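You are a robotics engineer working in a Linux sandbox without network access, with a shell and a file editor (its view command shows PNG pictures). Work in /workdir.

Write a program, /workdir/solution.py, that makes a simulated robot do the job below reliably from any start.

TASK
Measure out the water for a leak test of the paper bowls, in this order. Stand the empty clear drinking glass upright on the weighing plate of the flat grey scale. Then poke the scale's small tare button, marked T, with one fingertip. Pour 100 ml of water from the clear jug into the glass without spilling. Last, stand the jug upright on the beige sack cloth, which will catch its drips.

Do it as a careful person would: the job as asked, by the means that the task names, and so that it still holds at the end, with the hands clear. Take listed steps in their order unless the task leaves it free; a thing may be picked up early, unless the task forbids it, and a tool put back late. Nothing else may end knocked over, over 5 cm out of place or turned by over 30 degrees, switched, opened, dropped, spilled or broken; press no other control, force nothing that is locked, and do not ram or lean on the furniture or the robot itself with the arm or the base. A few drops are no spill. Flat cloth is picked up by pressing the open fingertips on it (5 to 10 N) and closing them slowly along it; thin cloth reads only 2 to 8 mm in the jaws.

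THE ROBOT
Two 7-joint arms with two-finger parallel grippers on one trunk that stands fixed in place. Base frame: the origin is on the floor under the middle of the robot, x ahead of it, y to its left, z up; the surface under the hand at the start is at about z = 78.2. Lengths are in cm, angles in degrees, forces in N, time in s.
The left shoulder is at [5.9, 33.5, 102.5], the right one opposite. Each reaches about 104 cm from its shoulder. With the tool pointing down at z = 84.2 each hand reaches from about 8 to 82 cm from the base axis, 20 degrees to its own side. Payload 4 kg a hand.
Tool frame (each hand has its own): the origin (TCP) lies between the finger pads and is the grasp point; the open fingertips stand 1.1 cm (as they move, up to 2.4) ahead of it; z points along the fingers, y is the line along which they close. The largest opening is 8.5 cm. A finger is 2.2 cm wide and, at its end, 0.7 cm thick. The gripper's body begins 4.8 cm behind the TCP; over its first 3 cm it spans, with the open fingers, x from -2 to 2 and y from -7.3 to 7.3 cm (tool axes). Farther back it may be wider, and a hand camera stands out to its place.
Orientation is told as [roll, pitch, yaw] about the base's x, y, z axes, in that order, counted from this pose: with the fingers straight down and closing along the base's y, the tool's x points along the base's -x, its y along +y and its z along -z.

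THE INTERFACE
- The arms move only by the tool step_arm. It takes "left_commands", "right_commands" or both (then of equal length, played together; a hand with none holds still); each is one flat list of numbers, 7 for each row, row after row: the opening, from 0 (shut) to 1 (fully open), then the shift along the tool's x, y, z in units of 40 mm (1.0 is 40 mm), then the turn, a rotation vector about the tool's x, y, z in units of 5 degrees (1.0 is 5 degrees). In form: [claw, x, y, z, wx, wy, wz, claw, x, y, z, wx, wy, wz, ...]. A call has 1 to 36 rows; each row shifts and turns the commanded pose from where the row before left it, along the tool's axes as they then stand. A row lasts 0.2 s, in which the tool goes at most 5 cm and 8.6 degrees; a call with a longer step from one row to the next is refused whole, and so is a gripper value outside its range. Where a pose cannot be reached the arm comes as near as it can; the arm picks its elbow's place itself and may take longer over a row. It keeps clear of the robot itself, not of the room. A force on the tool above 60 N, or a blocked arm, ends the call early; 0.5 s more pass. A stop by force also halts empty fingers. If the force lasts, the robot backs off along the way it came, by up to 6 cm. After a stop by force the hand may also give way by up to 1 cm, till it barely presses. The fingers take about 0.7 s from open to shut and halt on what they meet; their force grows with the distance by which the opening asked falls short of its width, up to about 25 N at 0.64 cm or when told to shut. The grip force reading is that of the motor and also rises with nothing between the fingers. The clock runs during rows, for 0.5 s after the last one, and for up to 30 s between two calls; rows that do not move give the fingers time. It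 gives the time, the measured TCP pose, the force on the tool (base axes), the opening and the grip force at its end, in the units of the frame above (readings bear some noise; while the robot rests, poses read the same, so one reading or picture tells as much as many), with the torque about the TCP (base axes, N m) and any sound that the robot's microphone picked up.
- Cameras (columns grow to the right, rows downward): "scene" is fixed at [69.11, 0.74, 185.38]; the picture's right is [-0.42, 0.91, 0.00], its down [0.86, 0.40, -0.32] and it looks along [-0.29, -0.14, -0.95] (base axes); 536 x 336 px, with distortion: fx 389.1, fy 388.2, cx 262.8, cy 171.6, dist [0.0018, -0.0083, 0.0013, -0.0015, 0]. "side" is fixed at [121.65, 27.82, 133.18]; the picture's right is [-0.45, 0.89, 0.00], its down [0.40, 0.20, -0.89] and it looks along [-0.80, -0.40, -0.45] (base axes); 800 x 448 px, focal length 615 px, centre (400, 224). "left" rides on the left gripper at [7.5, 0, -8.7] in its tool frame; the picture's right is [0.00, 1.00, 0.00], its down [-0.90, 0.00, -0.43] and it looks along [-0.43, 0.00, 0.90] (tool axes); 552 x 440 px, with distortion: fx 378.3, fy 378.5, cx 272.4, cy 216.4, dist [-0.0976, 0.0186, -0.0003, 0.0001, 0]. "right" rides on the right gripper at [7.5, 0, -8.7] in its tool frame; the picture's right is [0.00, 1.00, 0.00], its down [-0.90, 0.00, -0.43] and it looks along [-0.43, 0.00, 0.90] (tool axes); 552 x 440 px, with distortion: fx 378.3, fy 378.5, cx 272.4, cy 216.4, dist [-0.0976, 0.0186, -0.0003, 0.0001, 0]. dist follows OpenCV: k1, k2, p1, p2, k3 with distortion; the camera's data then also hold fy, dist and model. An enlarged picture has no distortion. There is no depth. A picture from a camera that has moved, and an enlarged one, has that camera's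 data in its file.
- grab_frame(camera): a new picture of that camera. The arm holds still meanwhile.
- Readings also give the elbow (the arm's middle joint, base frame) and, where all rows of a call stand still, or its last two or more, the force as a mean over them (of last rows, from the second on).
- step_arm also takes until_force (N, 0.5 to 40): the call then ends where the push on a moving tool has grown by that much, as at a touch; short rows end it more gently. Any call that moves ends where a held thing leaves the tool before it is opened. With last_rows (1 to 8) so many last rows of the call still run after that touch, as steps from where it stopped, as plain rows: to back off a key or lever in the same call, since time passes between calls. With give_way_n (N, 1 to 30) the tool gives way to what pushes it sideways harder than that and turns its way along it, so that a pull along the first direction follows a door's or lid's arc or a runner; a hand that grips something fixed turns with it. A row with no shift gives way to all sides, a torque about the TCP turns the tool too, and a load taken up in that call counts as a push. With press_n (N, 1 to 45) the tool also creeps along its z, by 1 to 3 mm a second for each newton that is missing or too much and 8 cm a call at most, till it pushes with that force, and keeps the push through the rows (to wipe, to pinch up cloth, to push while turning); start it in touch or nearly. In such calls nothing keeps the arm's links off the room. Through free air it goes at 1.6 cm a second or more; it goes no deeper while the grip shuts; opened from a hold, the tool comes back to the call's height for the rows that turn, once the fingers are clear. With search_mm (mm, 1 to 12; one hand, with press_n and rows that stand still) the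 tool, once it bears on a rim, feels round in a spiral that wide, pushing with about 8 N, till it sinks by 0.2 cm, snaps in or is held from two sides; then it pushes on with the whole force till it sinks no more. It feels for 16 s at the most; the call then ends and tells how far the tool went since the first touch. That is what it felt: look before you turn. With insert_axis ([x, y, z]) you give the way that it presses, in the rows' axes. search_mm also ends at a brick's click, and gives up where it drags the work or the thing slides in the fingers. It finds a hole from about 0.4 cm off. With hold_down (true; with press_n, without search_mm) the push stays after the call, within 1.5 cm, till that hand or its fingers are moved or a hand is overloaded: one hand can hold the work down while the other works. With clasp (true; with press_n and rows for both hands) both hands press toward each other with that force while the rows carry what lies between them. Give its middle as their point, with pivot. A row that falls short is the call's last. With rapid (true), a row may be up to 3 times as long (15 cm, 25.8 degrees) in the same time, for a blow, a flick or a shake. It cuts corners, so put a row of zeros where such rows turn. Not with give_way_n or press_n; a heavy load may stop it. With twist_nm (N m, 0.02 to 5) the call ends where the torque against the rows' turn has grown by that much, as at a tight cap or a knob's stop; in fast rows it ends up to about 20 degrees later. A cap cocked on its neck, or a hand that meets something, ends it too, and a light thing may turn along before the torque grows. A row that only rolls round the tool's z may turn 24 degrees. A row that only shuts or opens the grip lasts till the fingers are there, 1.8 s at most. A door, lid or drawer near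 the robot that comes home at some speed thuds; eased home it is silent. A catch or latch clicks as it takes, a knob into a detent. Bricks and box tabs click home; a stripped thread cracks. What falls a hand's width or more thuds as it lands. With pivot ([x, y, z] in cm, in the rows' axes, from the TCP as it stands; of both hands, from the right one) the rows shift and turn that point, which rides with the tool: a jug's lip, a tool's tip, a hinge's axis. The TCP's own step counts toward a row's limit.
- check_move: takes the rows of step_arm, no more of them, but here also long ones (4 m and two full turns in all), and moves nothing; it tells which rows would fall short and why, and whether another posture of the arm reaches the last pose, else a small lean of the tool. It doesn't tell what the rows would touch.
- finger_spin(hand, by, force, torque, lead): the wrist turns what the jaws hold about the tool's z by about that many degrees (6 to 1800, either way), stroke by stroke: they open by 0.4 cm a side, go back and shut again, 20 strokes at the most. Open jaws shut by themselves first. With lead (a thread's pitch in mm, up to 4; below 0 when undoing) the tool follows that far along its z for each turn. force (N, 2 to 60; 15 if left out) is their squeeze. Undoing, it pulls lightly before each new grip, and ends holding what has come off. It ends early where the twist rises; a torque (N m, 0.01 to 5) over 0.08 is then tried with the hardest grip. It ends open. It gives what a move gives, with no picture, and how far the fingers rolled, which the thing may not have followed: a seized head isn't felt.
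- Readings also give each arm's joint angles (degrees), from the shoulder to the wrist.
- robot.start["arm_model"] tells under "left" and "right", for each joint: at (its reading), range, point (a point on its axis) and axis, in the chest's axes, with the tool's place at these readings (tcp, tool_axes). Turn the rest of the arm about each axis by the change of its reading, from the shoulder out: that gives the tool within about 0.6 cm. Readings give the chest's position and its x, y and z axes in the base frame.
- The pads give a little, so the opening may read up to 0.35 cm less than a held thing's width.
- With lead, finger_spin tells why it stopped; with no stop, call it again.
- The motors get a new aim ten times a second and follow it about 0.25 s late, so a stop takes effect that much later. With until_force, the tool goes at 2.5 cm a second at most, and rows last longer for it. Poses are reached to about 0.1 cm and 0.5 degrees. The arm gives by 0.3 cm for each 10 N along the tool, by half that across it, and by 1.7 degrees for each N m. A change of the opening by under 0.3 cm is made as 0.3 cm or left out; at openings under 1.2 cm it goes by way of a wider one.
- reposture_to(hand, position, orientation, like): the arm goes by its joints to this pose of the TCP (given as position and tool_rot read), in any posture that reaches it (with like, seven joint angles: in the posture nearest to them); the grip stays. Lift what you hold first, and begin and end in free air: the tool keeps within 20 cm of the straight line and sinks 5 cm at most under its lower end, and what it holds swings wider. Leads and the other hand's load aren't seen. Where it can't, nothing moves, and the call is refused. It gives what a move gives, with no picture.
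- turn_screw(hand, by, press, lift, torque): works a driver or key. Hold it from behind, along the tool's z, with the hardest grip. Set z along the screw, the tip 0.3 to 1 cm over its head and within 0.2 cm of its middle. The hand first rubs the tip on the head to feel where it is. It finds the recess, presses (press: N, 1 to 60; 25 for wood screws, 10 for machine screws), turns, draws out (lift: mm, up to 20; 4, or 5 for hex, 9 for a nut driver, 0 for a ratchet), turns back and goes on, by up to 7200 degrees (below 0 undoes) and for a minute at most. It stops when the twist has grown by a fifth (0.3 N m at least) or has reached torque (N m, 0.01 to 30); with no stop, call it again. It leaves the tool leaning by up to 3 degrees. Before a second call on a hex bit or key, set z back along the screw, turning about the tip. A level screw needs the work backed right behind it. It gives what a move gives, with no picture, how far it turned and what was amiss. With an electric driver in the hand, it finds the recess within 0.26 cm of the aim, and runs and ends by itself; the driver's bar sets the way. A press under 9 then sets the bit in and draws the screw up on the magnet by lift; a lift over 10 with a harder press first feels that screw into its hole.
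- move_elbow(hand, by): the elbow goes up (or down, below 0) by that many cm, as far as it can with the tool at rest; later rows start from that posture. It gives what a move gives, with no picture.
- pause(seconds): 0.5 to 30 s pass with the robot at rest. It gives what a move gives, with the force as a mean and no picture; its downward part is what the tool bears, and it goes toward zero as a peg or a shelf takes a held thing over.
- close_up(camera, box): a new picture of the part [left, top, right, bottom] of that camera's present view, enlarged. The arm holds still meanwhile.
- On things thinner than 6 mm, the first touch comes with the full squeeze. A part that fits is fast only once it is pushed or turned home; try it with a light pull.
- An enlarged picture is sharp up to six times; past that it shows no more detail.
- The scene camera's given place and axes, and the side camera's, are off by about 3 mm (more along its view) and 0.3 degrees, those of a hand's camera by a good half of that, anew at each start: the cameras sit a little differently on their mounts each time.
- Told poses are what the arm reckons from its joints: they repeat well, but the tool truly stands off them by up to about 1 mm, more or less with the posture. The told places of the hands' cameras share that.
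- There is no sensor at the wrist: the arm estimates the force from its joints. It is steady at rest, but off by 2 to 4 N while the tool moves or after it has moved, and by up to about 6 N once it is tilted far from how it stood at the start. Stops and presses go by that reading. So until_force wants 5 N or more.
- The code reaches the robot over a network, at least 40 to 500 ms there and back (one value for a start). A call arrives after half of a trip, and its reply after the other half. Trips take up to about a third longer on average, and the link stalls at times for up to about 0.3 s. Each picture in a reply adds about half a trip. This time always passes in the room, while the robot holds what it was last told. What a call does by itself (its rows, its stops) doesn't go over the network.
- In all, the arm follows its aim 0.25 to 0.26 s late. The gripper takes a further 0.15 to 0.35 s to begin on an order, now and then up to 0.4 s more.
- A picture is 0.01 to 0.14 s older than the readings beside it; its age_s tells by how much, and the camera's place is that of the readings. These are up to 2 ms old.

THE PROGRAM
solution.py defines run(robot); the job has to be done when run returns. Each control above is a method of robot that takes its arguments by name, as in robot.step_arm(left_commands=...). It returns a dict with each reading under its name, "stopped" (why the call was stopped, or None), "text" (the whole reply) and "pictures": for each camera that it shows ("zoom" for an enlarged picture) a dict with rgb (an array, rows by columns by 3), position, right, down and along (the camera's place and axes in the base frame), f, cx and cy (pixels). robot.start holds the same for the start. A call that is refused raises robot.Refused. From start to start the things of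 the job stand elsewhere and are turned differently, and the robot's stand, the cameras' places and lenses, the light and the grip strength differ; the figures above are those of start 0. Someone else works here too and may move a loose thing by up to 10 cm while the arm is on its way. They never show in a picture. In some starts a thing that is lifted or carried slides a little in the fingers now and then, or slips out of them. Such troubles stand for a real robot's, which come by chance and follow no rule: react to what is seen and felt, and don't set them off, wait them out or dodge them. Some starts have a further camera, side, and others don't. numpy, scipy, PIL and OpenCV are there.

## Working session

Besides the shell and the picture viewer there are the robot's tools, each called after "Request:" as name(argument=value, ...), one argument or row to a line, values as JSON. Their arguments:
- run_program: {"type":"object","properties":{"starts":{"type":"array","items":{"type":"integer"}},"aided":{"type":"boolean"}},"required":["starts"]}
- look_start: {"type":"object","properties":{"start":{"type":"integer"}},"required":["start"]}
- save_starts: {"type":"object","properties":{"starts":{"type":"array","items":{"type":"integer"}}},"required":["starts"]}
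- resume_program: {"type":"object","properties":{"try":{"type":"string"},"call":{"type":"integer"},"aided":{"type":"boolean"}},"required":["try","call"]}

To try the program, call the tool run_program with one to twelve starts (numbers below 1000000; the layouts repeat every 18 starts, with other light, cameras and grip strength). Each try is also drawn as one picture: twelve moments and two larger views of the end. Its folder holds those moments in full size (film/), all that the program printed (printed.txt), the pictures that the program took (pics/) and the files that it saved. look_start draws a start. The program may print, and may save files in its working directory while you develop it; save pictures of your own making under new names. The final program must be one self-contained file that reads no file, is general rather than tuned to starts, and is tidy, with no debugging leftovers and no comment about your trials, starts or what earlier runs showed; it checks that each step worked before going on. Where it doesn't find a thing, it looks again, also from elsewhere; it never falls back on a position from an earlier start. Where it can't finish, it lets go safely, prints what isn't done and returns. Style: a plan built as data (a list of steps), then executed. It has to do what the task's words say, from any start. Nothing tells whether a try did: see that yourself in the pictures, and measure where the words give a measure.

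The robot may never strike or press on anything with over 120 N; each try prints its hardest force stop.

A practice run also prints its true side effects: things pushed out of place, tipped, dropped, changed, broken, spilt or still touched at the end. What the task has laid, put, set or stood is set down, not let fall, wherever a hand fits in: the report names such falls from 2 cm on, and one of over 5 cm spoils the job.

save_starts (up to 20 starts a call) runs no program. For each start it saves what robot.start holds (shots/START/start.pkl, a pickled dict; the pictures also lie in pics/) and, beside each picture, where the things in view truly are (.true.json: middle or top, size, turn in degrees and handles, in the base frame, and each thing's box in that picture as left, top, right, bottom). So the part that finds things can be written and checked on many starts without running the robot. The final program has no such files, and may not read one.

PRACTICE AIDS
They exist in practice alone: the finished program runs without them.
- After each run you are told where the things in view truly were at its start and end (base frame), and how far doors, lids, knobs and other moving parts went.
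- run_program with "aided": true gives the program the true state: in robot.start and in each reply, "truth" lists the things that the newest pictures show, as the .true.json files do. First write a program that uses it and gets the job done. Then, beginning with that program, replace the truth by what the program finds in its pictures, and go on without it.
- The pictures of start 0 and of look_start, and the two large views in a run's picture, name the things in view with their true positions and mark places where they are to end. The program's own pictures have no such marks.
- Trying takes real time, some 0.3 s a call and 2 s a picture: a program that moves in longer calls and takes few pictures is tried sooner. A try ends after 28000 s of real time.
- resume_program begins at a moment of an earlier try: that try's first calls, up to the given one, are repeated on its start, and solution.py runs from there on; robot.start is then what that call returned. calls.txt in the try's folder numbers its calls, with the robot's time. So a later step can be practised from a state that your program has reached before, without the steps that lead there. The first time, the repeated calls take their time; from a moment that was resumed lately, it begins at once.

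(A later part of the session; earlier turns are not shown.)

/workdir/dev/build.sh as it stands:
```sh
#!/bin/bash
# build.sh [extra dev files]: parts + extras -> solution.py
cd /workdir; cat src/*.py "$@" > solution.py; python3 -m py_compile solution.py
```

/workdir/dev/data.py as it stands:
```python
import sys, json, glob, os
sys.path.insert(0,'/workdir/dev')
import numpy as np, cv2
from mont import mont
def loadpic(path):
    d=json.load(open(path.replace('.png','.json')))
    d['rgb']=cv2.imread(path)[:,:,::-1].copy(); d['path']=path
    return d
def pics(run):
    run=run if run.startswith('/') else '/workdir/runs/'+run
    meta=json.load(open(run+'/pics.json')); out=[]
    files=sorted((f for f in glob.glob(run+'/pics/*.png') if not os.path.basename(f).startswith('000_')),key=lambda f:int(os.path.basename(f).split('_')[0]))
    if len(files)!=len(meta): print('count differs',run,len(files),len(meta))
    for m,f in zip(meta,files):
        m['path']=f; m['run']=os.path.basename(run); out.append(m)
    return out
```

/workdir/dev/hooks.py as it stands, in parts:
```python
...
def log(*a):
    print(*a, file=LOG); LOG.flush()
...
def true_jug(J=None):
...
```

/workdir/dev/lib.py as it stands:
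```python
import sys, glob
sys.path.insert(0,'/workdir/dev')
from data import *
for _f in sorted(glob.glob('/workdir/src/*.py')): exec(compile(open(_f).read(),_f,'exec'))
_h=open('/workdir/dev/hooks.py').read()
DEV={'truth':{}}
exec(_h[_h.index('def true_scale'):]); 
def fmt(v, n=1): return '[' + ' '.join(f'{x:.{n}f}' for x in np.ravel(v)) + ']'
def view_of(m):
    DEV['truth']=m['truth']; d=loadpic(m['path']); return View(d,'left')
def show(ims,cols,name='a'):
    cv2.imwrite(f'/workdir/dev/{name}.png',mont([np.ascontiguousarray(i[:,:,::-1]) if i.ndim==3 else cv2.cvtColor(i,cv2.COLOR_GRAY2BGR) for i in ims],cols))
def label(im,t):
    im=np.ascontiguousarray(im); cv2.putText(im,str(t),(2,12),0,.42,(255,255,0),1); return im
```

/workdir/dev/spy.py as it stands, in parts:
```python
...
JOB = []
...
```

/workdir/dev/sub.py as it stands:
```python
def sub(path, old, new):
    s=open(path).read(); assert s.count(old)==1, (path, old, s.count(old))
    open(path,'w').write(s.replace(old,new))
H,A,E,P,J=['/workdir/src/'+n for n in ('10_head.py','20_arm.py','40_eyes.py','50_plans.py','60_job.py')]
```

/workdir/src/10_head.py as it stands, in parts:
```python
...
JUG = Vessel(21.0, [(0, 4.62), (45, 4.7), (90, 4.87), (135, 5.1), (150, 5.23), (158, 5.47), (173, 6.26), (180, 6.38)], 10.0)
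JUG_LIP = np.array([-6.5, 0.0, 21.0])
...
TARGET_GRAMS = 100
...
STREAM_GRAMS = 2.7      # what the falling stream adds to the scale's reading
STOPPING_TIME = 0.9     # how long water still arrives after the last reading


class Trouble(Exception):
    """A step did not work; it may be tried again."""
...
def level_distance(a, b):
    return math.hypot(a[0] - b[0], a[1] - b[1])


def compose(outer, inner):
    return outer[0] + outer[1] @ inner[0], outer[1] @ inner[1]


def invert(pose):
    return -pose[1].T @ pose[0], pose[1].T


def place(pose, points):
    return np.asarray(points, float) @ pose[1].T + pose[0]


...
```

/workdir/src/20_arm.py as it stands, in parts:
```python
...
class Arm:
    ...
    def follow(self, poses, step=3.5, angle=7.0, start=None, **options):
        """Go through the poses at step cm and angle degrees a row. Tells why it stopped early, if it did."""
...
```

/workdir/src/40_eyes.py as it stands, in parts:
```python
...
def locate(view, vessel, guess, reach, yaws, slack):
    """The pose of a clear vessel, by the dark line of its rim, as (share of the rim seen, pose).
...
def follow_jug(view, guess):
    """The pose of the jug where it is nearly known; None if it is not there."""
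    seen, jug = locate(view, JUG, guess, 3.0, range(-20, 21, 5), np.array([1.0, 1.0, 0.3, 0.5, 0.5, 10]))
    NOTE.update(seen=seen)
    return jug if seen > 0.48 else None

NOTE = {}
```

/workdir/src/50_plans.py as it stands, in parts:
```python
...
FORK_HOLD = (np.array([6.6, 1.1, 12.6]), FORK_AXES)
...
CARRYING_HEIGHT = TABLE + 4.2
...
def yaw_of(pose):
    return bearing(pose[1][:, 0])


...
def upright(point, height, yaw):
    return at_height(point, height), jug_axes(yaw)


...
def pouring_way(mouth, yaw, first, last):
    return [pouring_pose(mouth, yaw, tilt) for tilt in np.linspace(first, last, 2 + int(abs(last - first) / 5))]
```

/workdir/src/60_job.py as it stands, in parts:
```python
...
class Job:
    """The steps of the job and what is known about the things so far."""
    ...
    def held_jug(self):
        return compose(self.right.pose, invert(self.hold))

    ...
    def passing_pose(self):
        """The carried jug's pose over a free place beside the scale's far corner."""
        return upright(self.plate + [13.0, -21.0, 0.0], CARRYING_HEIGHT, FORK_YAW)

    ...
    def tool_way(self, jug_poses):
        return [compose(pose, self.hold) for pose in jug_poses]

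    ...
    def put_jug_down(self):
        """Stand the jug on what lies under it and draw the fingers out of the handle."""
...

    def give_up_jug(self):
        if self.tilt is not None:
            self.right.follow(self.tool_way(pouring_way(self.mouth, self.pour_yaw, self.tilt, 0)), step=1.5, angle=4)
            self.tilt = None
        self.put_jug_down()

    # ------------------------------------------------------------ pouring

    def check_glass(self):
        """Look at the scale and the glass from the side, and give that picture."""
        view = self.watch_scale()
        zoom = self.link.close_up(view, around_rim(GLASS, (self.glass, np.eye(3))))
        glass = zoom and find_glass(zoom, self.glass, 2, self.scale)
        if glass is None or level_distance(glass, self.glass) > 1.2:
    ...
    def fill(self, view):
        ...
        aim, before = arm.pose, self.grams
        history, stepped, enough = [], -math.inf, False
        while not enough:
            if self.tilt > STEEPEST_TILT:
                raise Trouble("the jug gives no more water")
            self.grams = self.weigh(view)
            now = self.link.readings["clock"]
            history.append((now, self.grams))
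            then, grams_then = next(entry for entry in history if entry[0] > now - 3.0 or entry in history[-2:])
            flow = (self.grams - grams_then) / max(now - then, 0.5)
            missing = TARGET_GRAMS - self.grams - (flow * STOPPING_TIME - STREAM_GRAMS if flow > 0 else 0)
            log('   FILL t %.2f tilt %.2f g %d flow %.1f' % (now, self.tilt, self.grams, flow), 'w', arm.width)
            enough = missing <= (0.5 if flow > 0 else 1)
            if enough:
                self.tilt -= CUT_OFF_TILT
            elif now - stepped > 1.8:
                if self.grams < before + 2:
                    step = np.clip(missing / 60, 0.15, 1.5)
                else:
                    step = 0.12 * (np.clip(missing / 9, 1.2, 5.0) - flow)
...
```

View /workdir/dev/a.png

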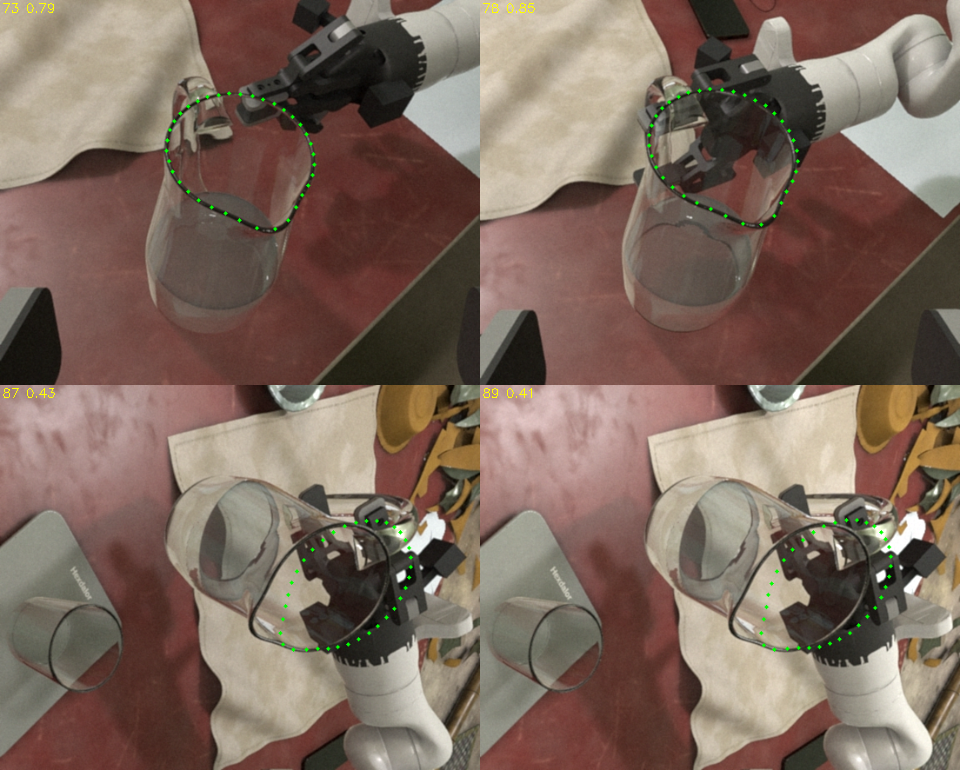

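```bash
cd /workdir/dev && cat > x.py <<'E'
from lib import *
from multiprocessing import Pool
import io, contextlib
runs=sorted(os.path.basename(r) for r in glob.glob('/workdir/runs/02[2-8]_*') if os.path.exists(r+'/pics.json'))
ms=[]
for r in runs:
    ms+=[m for m in pics(r) if 'measure_hold' in m['who'] and m['name']=='close_up']
print(len(ms))
SL=np.array([1.0,1.0,0.3,0.5,0.5,10])
def f(m):
    v=view_of(m); tj=true_jug()
    tool=(np.array(m['right'][0]),np.array(m['right'][1]))
    g=compose(tool,invert(FORK_HOLD))
    out=[]
    for reach,yaws in ((3.0,range(-20,21,5)),(1.0,range(-10,11,5))):
        seen,p=locate(v,JUG,g,reach,yaws,SL)
        out.append((seen,NOTE['strength'],np.linalg.norm(place(p,JUG_LIP)-place(tj,JUG_LIP)),np.linalg.norm(p[0]-tj[0])))
    return m['run'],m['n'],m['truth']['water jug']['tilt'],np.linalg.norm(place(g,JUG_LIP)-place(tj,JUG_LIP)),fmt(place(g,JUG_LIP)-place(tj,JUG_LIP)),out
with Pool(8) as P:
    for r in P.map(f,ms): print(r[0],r[1],r[2],'guess lip %.2f'%r[3],r[4],' | '.join('%.2f %.2f lip %.2f foot %.2f'%o for o in r[5]))
E
nproc; python3 x.py
```

```text
2
96
022_start10 99 3 guess lip 1.04 [0.4 0.9 0.3] 0.69 0.26 lip 0.29 foot 0.11 | 0.69 0.26 lip 0.29 foot 0.11
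022_start10 108 25 guess lip 1.05 [0.1 1.0 0.2] 0.63 0.24 lip 1.06 foot 0.78 | 0.63 0.24 lip 1.06 foot 0.78
022_start10 111 42 guess lip 1.16 [0.0 1.2 0.1] 0.72 0.28 lip 0.25 foot 0.29 | 0.72 0.28 lip 0.25 foot 0.29
022_start10 270 2 guess lip 1.44 [1.3 0.5 0.3] 0.78 0.29 lip 1.13 foot 1.15 | 0.78 0.29 lip 1.13 foot 1.15
022_start11 68 3 guess lip 0.67 [0.1 0.5 0.4] 0.80 0.29 lip 0.29 foot 0.25 | 0.80 0.29 lip 0.29 foot 0.25
022_start11 78 25 guess lip 0.60 [-0.1 0.6 0.2] 0.84 0.30 lip 0.35 foot 0.50 | 0.84 0.30 lip 0.35 foot 0.50
022_start11 81 42 guess lip 0.69 [-0.2 0.6 0.2] 0.84 0.30 lip 0.32 foot 0.50 | 0.84 0.30 lip 0.32 foot 0.50
022_start11 244 1 guess lip 0.81 [0.6 0.5 0.2] 0.78 0.28 lip 0.91 foot 1.04 | 0.78 0.28 lip 0.91 foot 1.04
022_start12 72 2 guess lip 0.97 [0.3 0.9 0.2] 0.81 0.29 lip 0.55 foot 0.37 | 0.81 0.29 lip 0.55 foot 0.37
022_start12 81 25 guess lip 0.93 [0.0 0.9 0.2] 0.82 0.31 lip 0.54 foot 0.35 | 0.82 0.31 lip 0.54 foot 0.35
022_start12 84 42 guess lip 1.06 [-0.1 1.0 0.4] 0.86 0.31 lip 0.61 foot 0.16 | 0.86 0.31 lip 0.61 foot 0.16
022_start12 233 1 guess lip 1.11 [0.8 0.7 0.3] 0.74 0.28 lip 1.38 foot 1.06 | 0.74 0.28 lip 1.38 foot 1.06
022_start7 72 2 guess lip 0.93 [0.2 0.9 0.2] 0.81 0.28 lip 1.20 foot 0.51 | 0.81 0.28 lip 1.20 foot 0.51
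022_start7 81 25 guess lip 0.85 [-0.2 0.8 0.2] 0.75 0.29 lip 0.39 foot 0.42 | 0.75 0.29 lip 0.39 foot 0.42
022_start7 84 42 guess lip 0.91 [-0.2 0.9 0.2] 0.88 0.31 lip 0.23 foot 0.38 | 0.88 0.31 lip 0.23 foot 0.38
022_start7 260 1 guess lip 0.99 [0.8 0.5 0.3] 0.79 0.30 lip 1.04 foot 1.14 | 0.79 0.30 lip 1.04 foot 1.14
022_start8 73 3 guess lip 0.76 [0.3 0.6 0.4] 0.73 0.27 lip 0.58 foot 0.65 | 0.73 0.27 lip 0.58 foot 0.65
022_start8 82 25 guess lip 1.06 [0.2 1.0 0.3] 0.77 0.30 lip 0.32 foot 0.50 | 0.77 0.30 lip 0.32 foot 0.50
022_start8 85 43 guess lip 1.24 [0.2 1.2 0.3] 0.88 0.32 lip 0.29 foot 0.62 | 0.88 0.32 lip 0.29 foot 0.62
022_start8 243 1 guess lip 0.99 [0.9 0.5 0.1] 0.78 0.30 lip 1.00 foot 1.06 | 0.78 0.30 lip 1.00 foot 1.06
022_start9 104 3 guess lip 1.50 [0.5 1.4 0.3] 0.72 0.25 lip 1.14 foot 0.47 | 0.72 0.25 lip 1.14 foot 0.47
022_start9 113 25 guess lip 1.24 [0.3 1.2 0.2] 0.79 0.31 lip 0.45 foot 0.37 | 0.79 0.31 lip 0.45 foot 0.37
022_start9 116 43 guess lip 1.30 [0.3 1.2 0.4] 0.84 0.31 lip 0.32 foot 0.40 | 0.84 0.31 lip 0.32 foot 0.40
022_start9 308 1 guess lip 1.21 [1.0 0.5 0.3] 0.81 0.30 lip 1.27 foot 1.34 | 0.81 0.30 lip 1.27 foot 1.34
025_start10 102 3 guess lip 0.59 [0.3 0.5 0.3] 0.82 0.28 lip 0.78 foot 0.49 | 0.82 0.28 lip 0.78 foot 0.49
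025_start10 111 25 guess lip 0.61 [0.0 0.6 0.2] 0.80 0.29 lip 0.27 foot 0.40 | 0.80 0.29 lip 0.27 foot 0.40
025_start10 114 43 guess lip 0.86 [0.0 0.8 0.3] 0.83 0.31 lip 0.14 foot 0.25 | 0.83 0.31 lip 0.14 foot 0.25
025_start10 292 1 guess lip 0.95 [0.8 0.4 0.3] 0.78 0.29 lip 1.21 foot 1.23 | 0.78 0.29 lip 1.21 foot 1.23
025_start13 77 2 guess lip 0.24 [0.0 0.1 0.2] 0.87 0.31 lip 0.46 foot 0.57 | 0.87 0.31 lip 0.46 foot 0.57
025_start13 86 25 guess lip 0.17 [-0.1 -0.0 0.1] 0.81 0.31 lip 0.33 foot 0.42 | 0.81 0.31 lip 0.33 foot 0.42
025_start13 89 42 guess lip 0.33 [-0.1 0.1 0.3] 0.87 0.34 lip 0.19 foot 0.46 | 0.87 0.34 lip 0.19 foot 0.45
025_start13 179 1 guess lip 0.66 [0.6 0.3 0.1] 0.86 0.33 lip 0.86 foot 0.96 | 0.86 0.33 lip 0.86 foot 0.96
025_start14 79 3 guess lip 0.48 [0.2 0.4 0.2] 0.88 0.30 lip 0.99 foot 0.62 | 0.88 0.30 lip 0.99 foot 0.62
025_start14 88 25 guess lip 0.84 [0.1 0.8 0.2] 0.78 0.30 lip 0.31 foot 0.86 | 0.78 0.30 lip 0.31 foot 0.86
025_start14 91 42 guess lip 0.33 [-0.0 0.3 0.1] 0.88 0.32 lip 0.17 foot 0.48 | 0.88 0.32 lip 0.17 foot 0.48
025_start14 261 1 guess lip 0.78 [0.7 0.4 0.2] 0.79 0.29 lip 1.15 foot 1.33 | 0.79 0.29 lip 1.15 foot 1.33
025_start15 94 2 guess lip 0.40 [0.1 0.4 0.2] 0.82 0.30 lip 0.37 foot 0.35 | 0.82 0.30 lip 0.37 foot 0.35
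025_start15 103 25 guess lip 0.81 [0.1 0.7 0.4] 0.84 0.33 lip 0.17 foot 0.28 | 0.84 0.33 lip 0.17 foot 0.28
025_start15 106 42 guess lip 0.89 [0.0 0.9 0.2] 0.92 0.35 lip 0.14 foot 0.41 | 0.92 0.35 lip 0.14 foot 0.41
025_start15 264 1 guess lip 1.32 [1.1 0.5 0.4] 0.84 0.33 lip 0.98 foot 1.17 | 0.84 0.33 lip 0.98 foot 1.17
025_start16 92 3 guess lip 0.68 [0.2 0.6 0.3] 0.74 0.26 lip 0.78 foot 0.69 | 0.74 0.26 lip 0.78 foot 0.69
025_start16 101 25 guess lip 0.75 [0.1 0.7 0.4] 0.78 0.29 lip 0.57 foot 0.65 | 0.78 0.29 lip 0.57 foot 0.65
025_start16 104 42 guess lip 0.47 [0.0 0.4 0.2] 0.82 0.30 lip 0.16 foot 0.27 | 0.82 0.30 lip 0.17 foot 0.27
025_start16 317 1 guess lip 0.56 [0.3 0.3 0.4] 0.72 0.28 lip 1.17 foot 1.30 | 0.72 0.28 lip 1.17 foot 1.30
025_start17 77 2 guess lip 0.41 [0.1 0.3 0.3] 0.84 0.30 lip 0.45 foot 0.48 | 0.84 0.30 lip 0.45 foot 0.48
025_start17 86 25 guess lip 0.75 [0.0 0.7 0.2] 0.83 0.30 lip 0.12 foot 0.32 | 0.83 0.30 lip 0.12 foot 0.32
025_start17 89 42 guess lip 1.05 [-0.0 1.0 0.2] 0.85 0.31 lip 0.33 foot 0.65 | 0.85 0.31 lip 0.33 foot 0.65
025_start17 293 1 guess lip 0.82 [0.7 0.4 0.2] 0.79 0.29 lip 1.07 foot 1.26 | 0.79 0.29 lip 1.07 foot 1.26
027_start200 94 2 guess lip 0.46 [0.1 0.4 0.3] 0.82 0.29 lip 0.69 foot 0.51 | 0.82 0.29 lip 0.69 foot 0.51
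027_start200 103 25 guess lip 0.47 [0.0 0.4 0.2] 0.79 0.30 lip 0.45 foot 0.60 | 0.79 0.30 lip 0.45 foot 0.60
027_start200 106 42 guess lip 0.87 [0.1 0.9 0.1] 0.85 0.30 lip 0.62 foot 0.82 | 0.85 0.30 lip 0.61 foot 0.81
027_start201 75 3 guess lip 0.51 [0.2 0.3 0.3] 0.87 0.32 lip 0.84 foot 0.73 | 0.87 0.32 lip 0.84 foot 0.73
027_start201 84 25 guess lip 1.23 [-0.0 1.2 0.2] 0.84 0.32 lip 1.01 foot 0.60 | 0.84 0.32 lip 1.01 foot 0.60
027_start201 87 42 guess lip 0.66 [-0.1 0.6 0.2] 0.94 0.34 lip 0.48 foot 0.34 | 0.94 0.34 lip 0.48 foot 0.34
027_start202 77 2 guess lip 0.34 [0.1 0.1 0.3] 0.88 0.32 lip 0.25 foot 0.54 | 0.88 0.32 lip 0.25 foot 0.54
027_start202 86 25 guess lip 0.28 [-0.0 0.2 0.2] 0.87 0.33 lip 0.63 foot 0.85 | 0.87 0.33 lip 0.63 foot 0.85
027_start202 89 42 guess lip 0.36 [-0.1 0.3 0.2] 0.91 0.35 lip 0.44 foot 0.57 | 0.91 0.35 lip 0.44 foot 0.57
027_start203 78 3 guess lip 0.92 [0.4 0.8 0.3] 0.72 0.25 lip 0.42 foot 0.50 | 0.72 0.25 lip 0.42 foot 0.50
027_start203 106 3 guess lip 1.16 [0.2 1.1 0.1] 0.65 0.22 lip 0.74 foot 0.49 | 0.65 0.22 lip 0.74 foot 0.49
027_start203 134 2 guess lip 0.68 [0.2 0.6 0.3] 0.72 0.23 lip 0.72 foot 0.49 | 0.72 0.23 lip 0.72 foot 0.49
027_start203 162 3 guess lip 0.50 [0.1 0.4 0.2] 0.65 0.22 lip 0.29 foot 0.18 | 0.65 0.22 lip 0.29 foot 0.18
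027_start203 190 2 guess lip 0.85 [0.1 0.8 0.3] 0.66 0.22 lip 0.46 foot 0.32 | 0.66 0.22 lip 0.46 foot 0.32
027_start203 218 2 guess lip 0.70 [0.1 0.6 0.3] 0.57 0.20 lip 0.42 foot 0.41 | 0.57 0.20 lip 0.42 foot 0.41
027_start203 265 2 guess lip 0.62 [0.2 0.5 0.3] 0.72 0.23 lip 0.70 foot 0.53 | 0.72 0.23 lip 0.70 foot 0.53
027_start203 293 2 guess lip 0.86 [0.2 0.8 0.2] 0.69 0.22 lip 0.65 foot 0.38 | 0.69 0.22 lip 0.65 foot 0.38
027_start203 321 2 guess lip 1.04 [0.3 1.0 0.3] 0.68 0.22 lip 0.61 foot 0.41 | 0.68 0.22 lip 0.61 foot 0.41
027_start204 58 2 guess lip 0.61 [0.4 0.3 0.4] 0.78 0.29 lip 0.58 foot 0.80 | 0.78 0.29 lip 0.58 foot 0.80
027_start204 67 26 guess lip 0.98 [0.1 0.9 0.3] 0.84 0.31 lip 0.55 foot 0.67 | 0.84 0.31 lip 0.55 foot 0.67
027_start204 70 42 guess lip 0.85 [0.1 0.8 0.3] 0.88 0.32 lip 0.50 foot 0.57 | 0.88 0.32 lip 0.50 foot 0.57
027_start205 78 2 guess lip 0.71 [0.4 0.5 0.3] 0.83 0.30 lip 0.18 foot 0.55 | 0.83 0.30 lip 0.18 foot 0.55
027_start205 87 25 guess lip 0.78 [-0.1 0.7 0.3] 0.62 0.24 lip 0.42 foot 0.33 | 0.62 0.24 lip 0.42 foot 0.33
027_start205 90 42 guess lip 0.67 [-0.1 0.6 0.3] 0.79 0.28 lip 0.47 foot 0.22 | 0.79 0.28 lip 0.47 foot 0.22
027_start206 80 3 guess lip 0.57 [0.3 0.4 0.3] 0.79 0.27 lip 0.73 foot 0.71 | 0.79 0.27 lip 0.73 foot 0.71
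027_start206 89 25 guess lip 0.52 [-0.0 0.5 0.2] 0.82 0.30 lip 0.43 foot 0.50 | 0.82 0.30 lip 0.43 foot 0.50
027_start206 92 42 guess lip 0.67 [-0.0 0.7 0.1] 0.88 0.32 lip 0.26 foot 0.49 | 0.88 0.32 lip 0.26 foot 0.49
027_start207 77 2 guess lip 0.85 [0.3 0.7 0.4] 0.75 0.26 lip 0.76 foot 0.65 | 0.75 0.26 lip 0.76 foot 0.65
027_start207 86 25 guess lip 1.41 [0.3 1.3 0.4] 0.78 0.31 lip 0.70 foot 0.59 | 0.78 0.31 lip 0.70 foot 0.59
027_start207 89 42 guess lip 0.90 [0.1 0.9 0.2] 0.84 0.31 lip 0.23 foot 0.33 | 0.84 0.31 lip 0.23 foot 0.33
028_start203 78 2 guess lip 0.93 [0.3 0.8 0.4] 0.82 0.30 lip 0.82 foot 0.99 | 0.82 0.30 lip 0.82 foot 0.99
028_start203 87 25 guess lip 0.82 [0.0 0.8 0.3] 0.43 0.16 lip 3.17 foot 1.55 | 0.81 0.31 lip 0.47 foot 0.40
028_start203 89 25 guess lip 0.82 [0.0 0.8 0.3] 0.43 0.16 lip 3.21 foot 1.56 | 0.80 0.30 lip 0.48 foot 0.40
028_start208 82 2 guess lip 0.50 [0.1 0.4 0.3] 0.85 0.29 lip 0.96 foot 1.06 | 0.85 0.29 lip 0.96 foot 1.06
028_start208 91 26 guess lip 0.92 [0.1 0.9 0.3] 0.73 0.27 lip 0.32 foot 0.59 | 0.73 0.27 lip 0.33 foot 0.59
028_start208 94 42 guess lip 0.81 [-0.0 0.8 0.2] 0.82 0.30 lip 0.47 foot 0.55 | 0.82 0.30 lip 0.47 foot 0.55
028_start209 61 3 guess lip 0.91 [0.1 0.8 0.4] 0.78 0.29 lip 0.26 foot 0.32 | 0.78 0.29 lip 0.26 foot 0.32
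028_start209 71 25 guess lip 0.88 [0.1 0.8 0.3] 0.81 0.29 lip 0.28 foot 0.50 | 0.81 0.29 lip 0.28 foot 0.50
028_start209 74 42 guess lip 1.04 [-0.1 1.0 0.3] 0.68 0.27 lip 0.22 foot 0.44 | 0.68 0.27 lip 0.22 foot 0.44
028_start210 77 3 guess lip 0.80 [0.4 0.5 0.4] 0.86 0.30 lip 0.61 foot 0.77 | 0.86 0.30 lip 0.61 foot 0.77
028_start210 86 25 guess lip 1.22 [-0.0 1.2 0.3] 0.78 0.26 lip 0.31 foot 0.89 | 0.78 0.26 lip 0.31 foot 0.89
028_start210 89 42 guess lip 1.02 [-0.1 1.0 0.1] 0.78 0.28 lip 0.21 foot 0.55 | 0.78 0.28 lip 0.21 foot 0.55
028_start211 79 2 guess lip 0.63 [0.2 0.5 0.3] 0.72 0.22 lip 0.84 foot 0.46 | 0.72 0.22 lip 0.84 foot 0.46
028_start211 88 25 guess lip 0.53 [0.1 0.4 0.3] 0.78 0.28 lip 0.45 foot 0.40 | 0.78 0.28 lip 0.45 foot 0.40
028_start211 91 42 guess lip 0.79 [0.0 0.8 0.1] 0.70 0.27 lip 0.15 foot 0.38 | 0.70 0.27 lip 0.15 foot 0.38
028_start212 80 2 guess lip 0.56 [0.3 0.4 0.3] 0.70 0.24 lip 0.28 foot 0.25 | 0.70 0.24 lip 0.28 foot 0.25
028_start212 89 25 guess lip 0.79 [0.1 0.7 0.3] 0.83 0.29 lip 0.27 foot 0.25 | 0.83 0.29 lip 0.27 foot 0.25
028_start212 92 42 guess lip 0.82 [0.1 0.8 0.2] 0.85 0.30 lip 0.20 foot 0.24 | 0.85 0.30 lip 0.20 foot 0.24
```

```bash
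cd /workdir/dev && cat pours.py; python3 - <<'E'
from sub import *
sub(E,'''    seen, jug = locate(view, JUG, guess, 3.0, range(-20, 21, 5), np.array([1.0, 1.0, 0.3, 0.5, 0.5, 10]))
''','''    slack = np.array([1.0, 1.0, 0.3, 0.5, 0.5, 10])
    seen, jug = max((locate(view, JUG, guess, reach, range(-20, 21, 5), slack) for reach in (1.0, 3.0)), key=lambda item: item[0])
''')
E
cd /workdir; for r in runs/028_start208 runs/028_start209 runs/027_start200 runs/027_start204; do echo $r; grep "FILL\|POURED" $r/log.txt | awk '{ if ($1=="POURED") printf "=> %s\n",$2; else printf "%.1f/%.2f/%s ",$3,$5,$7}'; done; grep POURED runs/02[5-8]*/log.txt
```

```text
import glob,re,sys
for run in sorted(sum((glob.glob(a) for a in sys.argv[1:]),[])):
    L=[l for l in open(run+'/log.txt') if l.startswith('   FILL') or 'POURED' in l]
    seq=[]
    for l in L:
        if 'FILL' in l:
            m=re.match(r'\s*FILL t (\S+) tilt (\S+) g (\S+) flow (\S+)',l); seq.append(tuple(map(float,m.groups())))
        else:
            f=int(l.split()[1]); t,ti,g,fl=seq[-1]
            last=max([s[0] for s in seq if s[1]!=ti] or [t])
            print(run[5:],'dt %.1f'%(t-seq[-2][0]),'since %.1f'%(t-last),'tilt',ti,[int(s[2]) for s in seq[-8:]],'->',f,'(%+d)'%(f-g)); seq=[]
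runs/028_start208
187.1/42.00/0 189.4/43.50/0 190.6/45.00/0 191.6/45.00/0 192.8/46.50/0 193.8/46.50/0 195.0/48.00/0 196.0/48.00/0 197.3/49.50/0 198.3/49.50/0 199.5/51.00/0 200.5/51.00/0 201.7/52.50/0 202.7/52.50/0 204.0/54.00/0 205.1/54.00/0 206.3/55.50/0 207.3/55.50/0 208.5/57.00/0 209.5/57.00/0 210.7/58.50/0 211.7/58.50/0 212.9/60.00/0 213.9/60.00/0 215.2/61.50/0 216.2/61.50/0 217.4/63.00/0 218.4/63.00/0 219.6/64.50/0 220.7/64.50/0 221.9/66.00/0 222.9/66.00/0 224.1/67.50/0 225.2/67.50/0 226.4/69.00/0 227.4/69.00/10 228.4/69.05/16 229.4/69.05/20 230.5/69.05/24 231.5/69.20/27 232.5/69.20/30 233.5/69.44/31 234.5/69.44/35 235.6/69.74/39 236.6/69.74/42 237.6/69.94/43 238.7/69.94/48 239.7/70.19/52 240.7/70.19/55 241.7/70.37/56 242.7/70.37/61 243.7/70.53/65 244.8/70.53/69 245.8/70.53/72 246.8/70.53/75 247.8/70.53/77 248.8/70.53/78 249.9/70.66/79 250.9/70.66/80 251.9/70.84/80 252.9/70.84/83 253.9/70.90/87 254.9/70.90/89 255.9/70.90/90 257.0/70.90/91 258.0/70.90/92 259.0/70.90/93 260.1/70.90/95 261.1/70.90/95 262.1/70.90/96 263.1/70.99/97 264.1/70.99/98 265.2/70.99/96 266.2/71.19/95 267.2/71.19/96 268.3/71.33/97 269.3/71.33/97 270.3/71.42/97 271.3/71.42/99 272.4/71.42/102 => 105
runs/028_start209
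157.1/42.00/0 160.3/43.50/0 162.1/45.00/0 163.6/45.00/0 165.3/46.50/0 166.8/46.50/0 168.5/48.00/0 170.0/48.00/0 171.7/49.50/0 173.2/49.50/0 175.0/51.00/0 176.7/52.50/0 178.2/52.50/0 179.9/54.00/0 181.4/54.00/0 183.1/55.50/0 184.6/55.50/0 186.3/57.00/0 187.8/57.00/0 189.6/58.50/0 191.1/58.50/0 192.8/60.00/0 194.3/60.00/0 196.0/61.50/0 197.5/61.50/0 199.2/63.00/0 200.7/63.00/0 202.4/64.50/0 204.0/64.50/0 205.7/66.00/0 207.2/66.00/0 208.9/67.50/0 210.4/67.50/0 212.2/69.00/3 213.7/69.00/16 215.2/69.00/23 216.7/69.00/28 218.3/69.20/31 219.8/69.20/33 221.3/69.64/35 222.9/69.64/40 224.4/69.86/45 226.0/69.86/47 227.5/70.31/49 229.0/70.31/56 230.6/70.31/61 232.1/70.46/62 233.6/70.46/64 235.1/70.80/67 236.6/70.80/74 238.2/70.80/77 239.8/70.89/80 241.4/70.89/81 242.9/71.10/84 244.4/71.10/90 245.9/71.10/94 247.4/71.10/97 248.9/71.10/98 250.5/71.16/100 252.0/71.16/101 253.5/71.23/99 => 100
runs/027_start200
184.0/42.00/0 186.3/43.50/0 187.5/45.00/0 188.6/45.00/0 189.8/46.50/0 190.8/46.50/0 192.0/48.00/0 193.0/48.00/0 194.2/49.50/0 195.3/49.50/0 196.5/51.00/0 197.5/51.00/0 198.7/52.50/0 199.7/52.50/0 200.9/54.00/0 201.9/54.00/0 203.2/55.50/0 204.2/55.50/0 205.5/57.00/0 206.5/57.00/0 207.7/58.50/0 208.8/58.50/0 210.0/60.00/0 211.0/60.00/0 212.2/61.50/0 213.2/61.50/0 214.4/63.00/0 215.5/63.00/0 216.7/64.50/0 217.7/64.50/0 219.0/66.00/0 220.0/66.00/0 221.2/67.50/0 222.3/67.50/0 223.5/69.00/0 224.5/69.00/9 225.5/69.11/15 226.6/69.11/20 227.6/69.11/24 228.6/69.19/27 229.6/69.19/29 230.6/69.49/31 231.6/69.49/33 232.7/69.85/35 233.7/69.85/39 234.7/70.11/43 235.7/70.11/50 236.7/70.11/54 237.8/70.11/59 238.8/70.11/62 239.8/70.16/65 240.8/70.16/67 241.8/70.30/68 242.9/70.30/69 243.9/70.60/71 244.9/70.60/72 245.9/70.79/73 247.0/70.79/75 248.2/70.96/78 249.2/70.96/79 250.2/71.02/80 251.2/71.02/81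 252.2/71.15/82 253.3/71.15/85 254.3/71.15/88 255.3/71.15/91 256.3/71.15/92 257.4/71.15/93 258.4/71.15/94 259.4/71.15/96 260.4/71.15/96 261.4/71.15/97 262.5/71.15/98 263.5/71.15/99 264.5/71.15/100 => 99
runs/027_start204
131.9/42.00/0 133.8/43.50/0 134.9/45.00/0 135.9/45.00/0 137.0/46.50/0 137.9/46.50/0 139.0/48.00/0 139.9/48.00/0 141.1/49.50/0 142.0/49.50/0 143.1/51.00/0 144.0/51.00/0 145.2/52.50/0 146.1/52.50/0 147.2/54.00/0 148.1/54.00/0 149.4/55.50/0 150.3/55.50/0 151.4/57.00/0 152.3/57.00/0 153.5/58.50/0 154.4/58.50/0 155.5/60.00/0 156.4/60.00/0 157.6/61.50/0 158.5/61.50/0 159.6/63.00/0 160.5/63.00/0 161.7/64.50/0 162.6/64.50/0 163.7/66.00/0 164.6/66.00/0 165.8/67.50/0 166.7/67.50/0 167.8/69.00/0 168.8/69.00/4 169.7/69.37/7 170.6/69.37/12 171.5/69.37/15 172.5/69.48/18 173.4/69.48/20 174.3/69.74/22 175.2/69.74/26 176.2/69.74/29 177.1/69.95/32 178.0/69.95/36 178.9/70.13/40 179.9/70.13/42 180.8/70.30/44 181.7/70.30/48 182.6/70.30/51 183.6/70.50/54 184.5/70.50/55 185.4/70.80/56 186.3/70.80/61 187.3/71.01/65 188.2/71.01/69 189.1/71.01/73 190.0/71.01/76 191.0/71.01/78 191.9/71.01/79 192.8/71.01/80 193.8/71.10/81 194.7/71.10/82 195.6/71.21/83 196.5/71.21/84 197.5/71.29/84 198.4/71.29/86 199.3/71.35/89 200.3/71.35/90 201.2/71.35/91 202.1/71.35/92 203.1/71.35/93 204.0/71.35/94 204.9/71.35/95 205.8/71.35/96 206.8/71.35/97 207.7/71.35/97 208.7/71.35/98 209.6/71.35/99 210.5/71.35/99 211.4/71.35/100 => 98
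runs/025_start10/log.txt:   POURED 101
runs/025_start13/log.txt:   POURED 98
runs/025_start14/log.txt:   POURED 100
runs/025_start15/log.txt:   POURED 98
runs/025_start16/log.txt:   POURED 97
runs/025_start16/log.txt:   POURED 104
runs/025_start17/log.txt:   POURED 96
runs/025_start17/log.txt:   POURED 101
runs/027_start200/log.txt:   POURED 99
runs/027_start201/log.txt:   POURED 101
runs/027_start202/log.txt:   POURED 104
runs/027_start204/log.txt:   POURED 98
runs/027_start205/log.txt:   POURED 102
runs/027_start206/log.txt:   POURED 100
runs/027_start207/log.txt:   POURED 98
runs/028_start208/log.txt:   POURED 105
runs/028_start209/log.txt:   POURED 100
runs/028_start210/log.txt:   POURED 100
runs/028_start211/log.txt:   POURED 101
runs/028_start212/log.txt:   POURED 100
```

```bash
cd /workdir; python3 dev/pours.py 'runs/02[2-8]_*'; grep -h "FILL" runs/025_start16/log.txt | awk '{printf "%.1f/%.2f/%s ",$3,$5,$7}' | cut -c 500-; echo; grep -h "FILL" runs/027_start202/log.txt | awk '{printf "%.1f/%.2f/%s ",$3,$5,$7}' | cut -c 500-; echo; grep -A3 "FILL t 26[0-9]\|FILL t 27" runs/028_start208/log.txt | grep step_arm | cut -c1-150
```

```text
022_start10 dt 1.3 since 12.7 tilt 71.71 [91, 93, 94, 95, 97, 98, 99, 100] -> 102 (+2)
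022_start11 dt 1.3 since 6.5 tilt 71.77 [89, 89, 89, 89, 94, 97, 99, 101] -> 103 (+2)
022_start12 dt 1.3 since 10.8 tilt 71.22 [89, 91, 93, 94, 96, 98, 99, 100] -> 99 (-1)
022_start7 dt 1.0 since 1.0 tilt 71.17 [96, 97, 98, 99, 99, 100, 100, 101] -> 99 (-2)
022_start8 dt 1.4 since 11.9 tilt 71.43 [90, 92, 94, 95, 97, 98, 99, 100] -> 102 (+2)
022_start9 dt 0.9 since 2.7 tilt 71.68 [99, 99, 96, 96, 96, 97, 98, 100] -> 103 (+3)
025_start10 dt 1.3 since 7.7 tilt 71.3 [94, 94, 94, 95, 96, 97, 98, 99] -> 101 (+2)
025_start13 dt 2.0 since 13.0 tilt 71.89 [79, 85, 90, 92, 94, 95, 97, 99] -> 98 (-1)
025_start14 dt 1.0 since 7.8 tilt 72.04 [91, 93, 94, 95, 96, 97, 98, 99] -> 100 (+1)
025_start15 dt 1.0 since 10.3 tilt 71.36 [88, 91, 93, 94, 96, 97, 98, 99] -> 98 (-1)
025_start16 dt 0.9 since 16.4 tilt 71.2 [93, 94, 95, 96, 97, 97, 98, 99] -> 97 (-2)
025_start16 dt 0.9 since 1.8 tilt 70.9 [98, 98, 98, 98, 98, 98, 98, 100] -> 104 (+4)
025_start17 dt 1.0 since 14.1 tilt 71.07 [93, 94, 95, 96, 97, 97, 98, 99] -> 96 (-3)
025_start17 dt 1.0 since 3.1 tilt 70.77 [97, 97, 97, 97, 97, 97, 98, 100] -> 101 (+1)
027_start200 dt 1.0 since 13.3 tilt 71.15 [93, 94, 96, 96, 97, 98, 99, 100] -> 99 (-1)
027_start201 dt 1.0 since 1.0 tilt 71.18 [95, 97, 97, 98, 98, 99, 99, 100] -> 101 (+1)
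027_start202 dt 1.3 since 4.0 tilt 72.15 [96, 96, 96, 96, 96, 96, 98, 100] -> 104 (+4)
027_start204 dt 0.9 since 13.0 tilt 71.35 [95, 96, 97, 97, 98, 99, 99, 100] -> 98 (-2)
027_start205 dt 1.1 since 9.1 tilt 71.53 [87, 90, 92, 94, 95, 96, 98, 99] -> 102 (+3)
027_start206 dt 1.3 since 6.6 tilt 71.18 [97, 98, 95, 95, 97, 98, 99, 100] -> 100 (+0)
027_start207 dt 1.1 since 14.3 tilt 71.22 [93, 94, 95, 96, 97, 98, 99, 100] -> 98 (-2)
028_start208 dt 1.1 since 3.1 tilt 71.42 [96, 95, 96, 97, 97, 97, 99, 102] -> 105 (+3)
028_start209 dt 1.5 since 1.5 tilt 71.23 [84, 90, 94, 97, 98, 100, 101, 99] -> 100 (+1)
028_start210 dt 1.2 since 2.5 tilt 70.9 [93, 95, 96, 98, 99, 99, 100, 102] -> 100 (-2)
028_start211 dt 1.3 since 1.3 tilt 71.72 [96, 97, 98, 99, 100, 100, 101, 102] -> 101 (-1)
028_start212 dt 0.9 since 0.9 tilt 71.56 [95, 96, 97, 99, 100, 100, 101, 102] -> 100 (-2)
00/9 217.2/69.23/14 218.1/69.23/17 219.1/69.23/21 220.0/69.31/24 220.9/69.31/25 221.8/69.57/26 222.7/69.57/28 223.6/69.57/29 224.5/69.99/31 225.4/69.99/37 226.4/70.19/40 227.3/70.19/45 228.3/70.19/49 229.2/70.30/52 230.1/70.30/54 231.0/70.30/54 231.9/70.67/56 232.8/70.67/60 233.7/70.94/63 234.7/70.94/68 235.6/70.94/71 236.5/70.94/74 237.4/70.94/75 238.3/70.94/76 239.2/71.04/77 240.2/71.04/78 241.1/71.20/79 242.0/71.20/82 242.9/71.20/85 243.8/71.20/87 244.8/71.20/88 245.7/71.20/89 246.6/71.20/90 247.5/71.20/91 248.4/71.20/92 249.3/71.20/93 250.2/71.20/93 251.2/71.20/94 252.1/71.20/95 253.0/71.20/96 253.9/71.20/97 254.8/71.20/97 255.7/71.20/98 256.6/71.20/99 261.5/69.70/97 262.5/69.85/98 263.4/69.85/98 264.3/70.00/98 265.2/70.00/98 266.1/70.15/98 267.1/70.15/98 268.0/70.30/98 268.9/70.30/98 269.8/70.30/98 270.8/70.45/98 271.7/70.45/98 272.6/70.60/98 273.7/70.60/98 274.6/70.75/98 275.6/70.75/98 276.5/70.90/98 277.4/70.90/100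 

00/5 235.1/69.39/7 236.4/69.39/10 237.8/69.75/12 239.0/69.75/18 240.4/69.98/23 241.7/69.98/29 243.0/70.09/33 244.3/70.09/35 245.6/70.42/37 246.9/70.42/43 248.2/70.65/47 249.5/70.65/49 250.8/70.97/51 252.1/70.97/57 253.3/71.18/61 254.7/71.18/68 256.0/71.18/73 257.2/71.18/76 258.5/71.18/78 259.8/71.23/80 261.1/71.23/81 262.4/71.34/82 263.7/71.34/83 265.0/71.48/84 266.3/71.48/85 267.5/71.59/86 268.8/71.59/87 270.1/71.66/88 271.4/71.66/89 272.7/71.72/90 274.0/71.72/92 275.3/71.72/93 276.6/71.72/94 277.8/71.72/96 279.1/71.72/97 280.5/71.72/98 281.8/71.72/99 283.0/71.72/96 284.3/71.90/96 285.6/71.90/96 286.9/71.98/96 288.2/71.98/96 289.5/72.07/96 290.8/72.07/96 292.2/72.15/96 293.5/72.15/98 294.8/72.15/100 

233 step_arm pour>fill r t261.1 [56.6 8.0 101.7] [-77 70 179] F [-0.8 2.1 -12.9] w 7.07 g 0.0 q [0 48 -21 106 -108 60 140]  
235 step_arm pour>fill r t262.1 [56.6 7.9 101.7] [-77 70 179] F [-0.6 2.0 -13.0] w 7.07 g 0.0 q [0 48 -21 106 -108 60 140]  
237 step_arm pour>fill r t263.1 [56.6 7.9 101.7] [-77 70 179] F [-0.8 2.1 -12.8] w 7.07 g 0.0 q [0 48 -21 106 -108 60 140]  
239 step_arm pour>fill r t264.1 [56.6 7.9 101.7] [-77 70 179] F [-0.8 2.1 -13.0] w 7.07 g 0.1 q [0 48 -21 106 -108 60 140]  
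241 step_arm pour>fill r t265.2 [56.6 8.0 101.7] [-77 70 179] F [-0.8 2.0 -12.9] w 7.07 g 0.0 q [0 48 -21 106 -108 60 140]  
243 step_arm pour>fill r t266.2 [56.6 8.0 101.7] [-77 70 179] F [-0.8 2.0 -12.9] w 7.07 g 0.0 q [0 48 -21 106 -108 60 140]  
245 step_arm pour>fill r t267.2 [56.6 8.0 101.7] [-77 70 179] F [-0.8 2.1 -12.8] w 7.07 g 0.1 q [0 48 -21 106 -108 60 140]  
247 step_arm pour>fill r t268.3 [56.5 8.0 101.8] [-76 70 180] F [-0.2 1.2 -12.4] w 7.07 g 0.1 q [0 48 -21 106 -108 60 140]  
249 step_arm pour>fill r t269.3 [56.5 8.0 101.8] [-76 70 180] F [-0.2 1.3 -12.6] w 7.07 g 0.0 q [0 48 -21 106 -108 60 140]  
251 step_arm pour>fill r t270.3 [56.5 8.0 101.8] [-75 70 -180] F [-0.9 1.1 -13.2] w 7.07 g 0.1 q [0 48 -21 106 -108 60 140]  
253 step_arm pour>fill r t271.3 [56.5 8.0 101.8] [-75 70 -180] F [-0.9 1.1 -13.2] w 7.07 g 0.2 q [0 48 -21 106 -108 60 140]  
255 step_arm pour>fill r t272.4 [56.5 8.0 101.8] [-75 70 -180] F [-0.9 1.0 -13.3] w 7.07 g 0.1 q [0 48 -21 106 -108 60 140]  
257 step_arm pour>fill r t273.8 [57.4 7.7 101.1] [-79 64 177] F [-2.2 2.2 -13.1] w 7.07 g 0.2 q [-0 49 -21 104 -106 60 133]  
```

```bash
cd /workdir/dev && python3 - <<'E'
from sub import *
sub(H,'''STOPPING_TIME = 0.9     # how long water still arrives after the last reading
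''','''STOPPING_TIME = 0.9     # how long water still arrives after the last reading
SURGE_GRAMS = 2.0       # what still arrives when a broken stream has just set in again
''')
s=open(P).read()
s+='''

def judge_pour(history):
    """From the (time, grams) read so far: the flow, and what would be missing if it were cut off now."""
    times, grams = np.array(history, float).T
    first = min(np.searchsorted(times, times[-1] - 3.0), max(len(times) - 2, 0))
    flow = (grams[-1] - grams[first]) / max(times[-1] - times[first], 0.5)
    broken = np.r_[True, (np.maximum.accumulate(grams) - grams >= 2)[1:]]
    if (broken & (grams >= TARGET_GRAMS - 10)).any():
        to_come = SURGE_GRAMS
    else:
        to_come = flow * STOPPING_TIME - STREAM_GRAMS if flow > 0 else 0.0
    return flow, TARGET_GRAMS - grams[-1] - to_come
'''
open(P,'w').write(s)
sub(J,'''            then, grams_then = next(entry for entry in history if entry[0] > now - 3.0 or entry in history[-2:])
            flow = (self.grams - grams_then) / max(now - then, 0.5)
            missing = TARGET_GRAMS - self.grams - (flow * STOPPING_TIME - STREAM_GRAMS if flow > 0 else 0)
''','''            flow, missing = judge_pour(history)
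''')
sub(J,'''    def give_up_jug(self):
        if self.tilt is not None:
            self.right.follow(self.tool_way(pouring_way(self.mouth, self.pour_yaw, self.tilt, 0)), step=1.5, angle=4)
            self.tilt = None
        self.put_jug_down()
''','''    def give_up_jug(self):
        """Right the jug, bring it back to where it was taken, and let go of it."""
        arm = self.right
        if self.tilt is not None:
            arm.follow(self.tool_way(pouring_way(self.mouth, self.pour_yaw, self.tilt, 0)), step=1.5, angle=4)
            self.tilt = None
        if self.hold is not None:
            way = [upright(self.jug[0], CARRYING_HEIGHT, yaw_of(self.jug))]
            if level_distance(self.held_jug[0], self.jug[0]) > level_distance(self.passing_pose[0], self.jug[0]):
                way.insert(0, self.passing_pose)
            arm.follow(self.tool_way(way), step=0.5, angle=2, until_force=15)
        self.put_jug_down()
''')
E
cat > t.py <<'E'

_i2 = Job.__init__
FAULT = {}
def _i3(self, robot):
    _i2(self, robot); k = int(abs(robot.start['left_position'][0]) * 100); self.vantages.rotate(k % 3); log('   VANTAGE', self.vantages[0])
    FAULT['kind'] = (k // 3) % 3; log('   FAULT', FAULT)
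Job.__init__ = _i3
_mh = Job.measure_hold
def _mh2(self):
    if FAULT.get('kind') == 0 and self.tilt == 42:
        FAULT.clear(); raise Trouble('injected at 42')
    _mh(self)
Job.measure_hold = _mh2
_cc = covered_by_cloth
def covered_by_cloth(view, spot):
    if FAULT.get('kind') == 1:
        FAULT.clear(); return False
    if FAULT.get('kind') == 2 and JOB[0].hold is None:
        FAULT.clear(); return False
    return _cc(view, spot)
E
cd /workdir && dev/build.sh dev/hooks.py dev/spy.py dev/t.py && cat dev/rep.sh
```

```text
#!/bin/bash
# short report of runs
for d in "$@"; do echo "== $d"; grep -h "TROUBLE\|MOVED\|SOUND\|REFUSED\|POURED\|stopped\|NONE\|False" $d/log.txt | grep -v "tare l .*changed\|put_glass_on_plate l .*changed" | cut -c1-230; done
```

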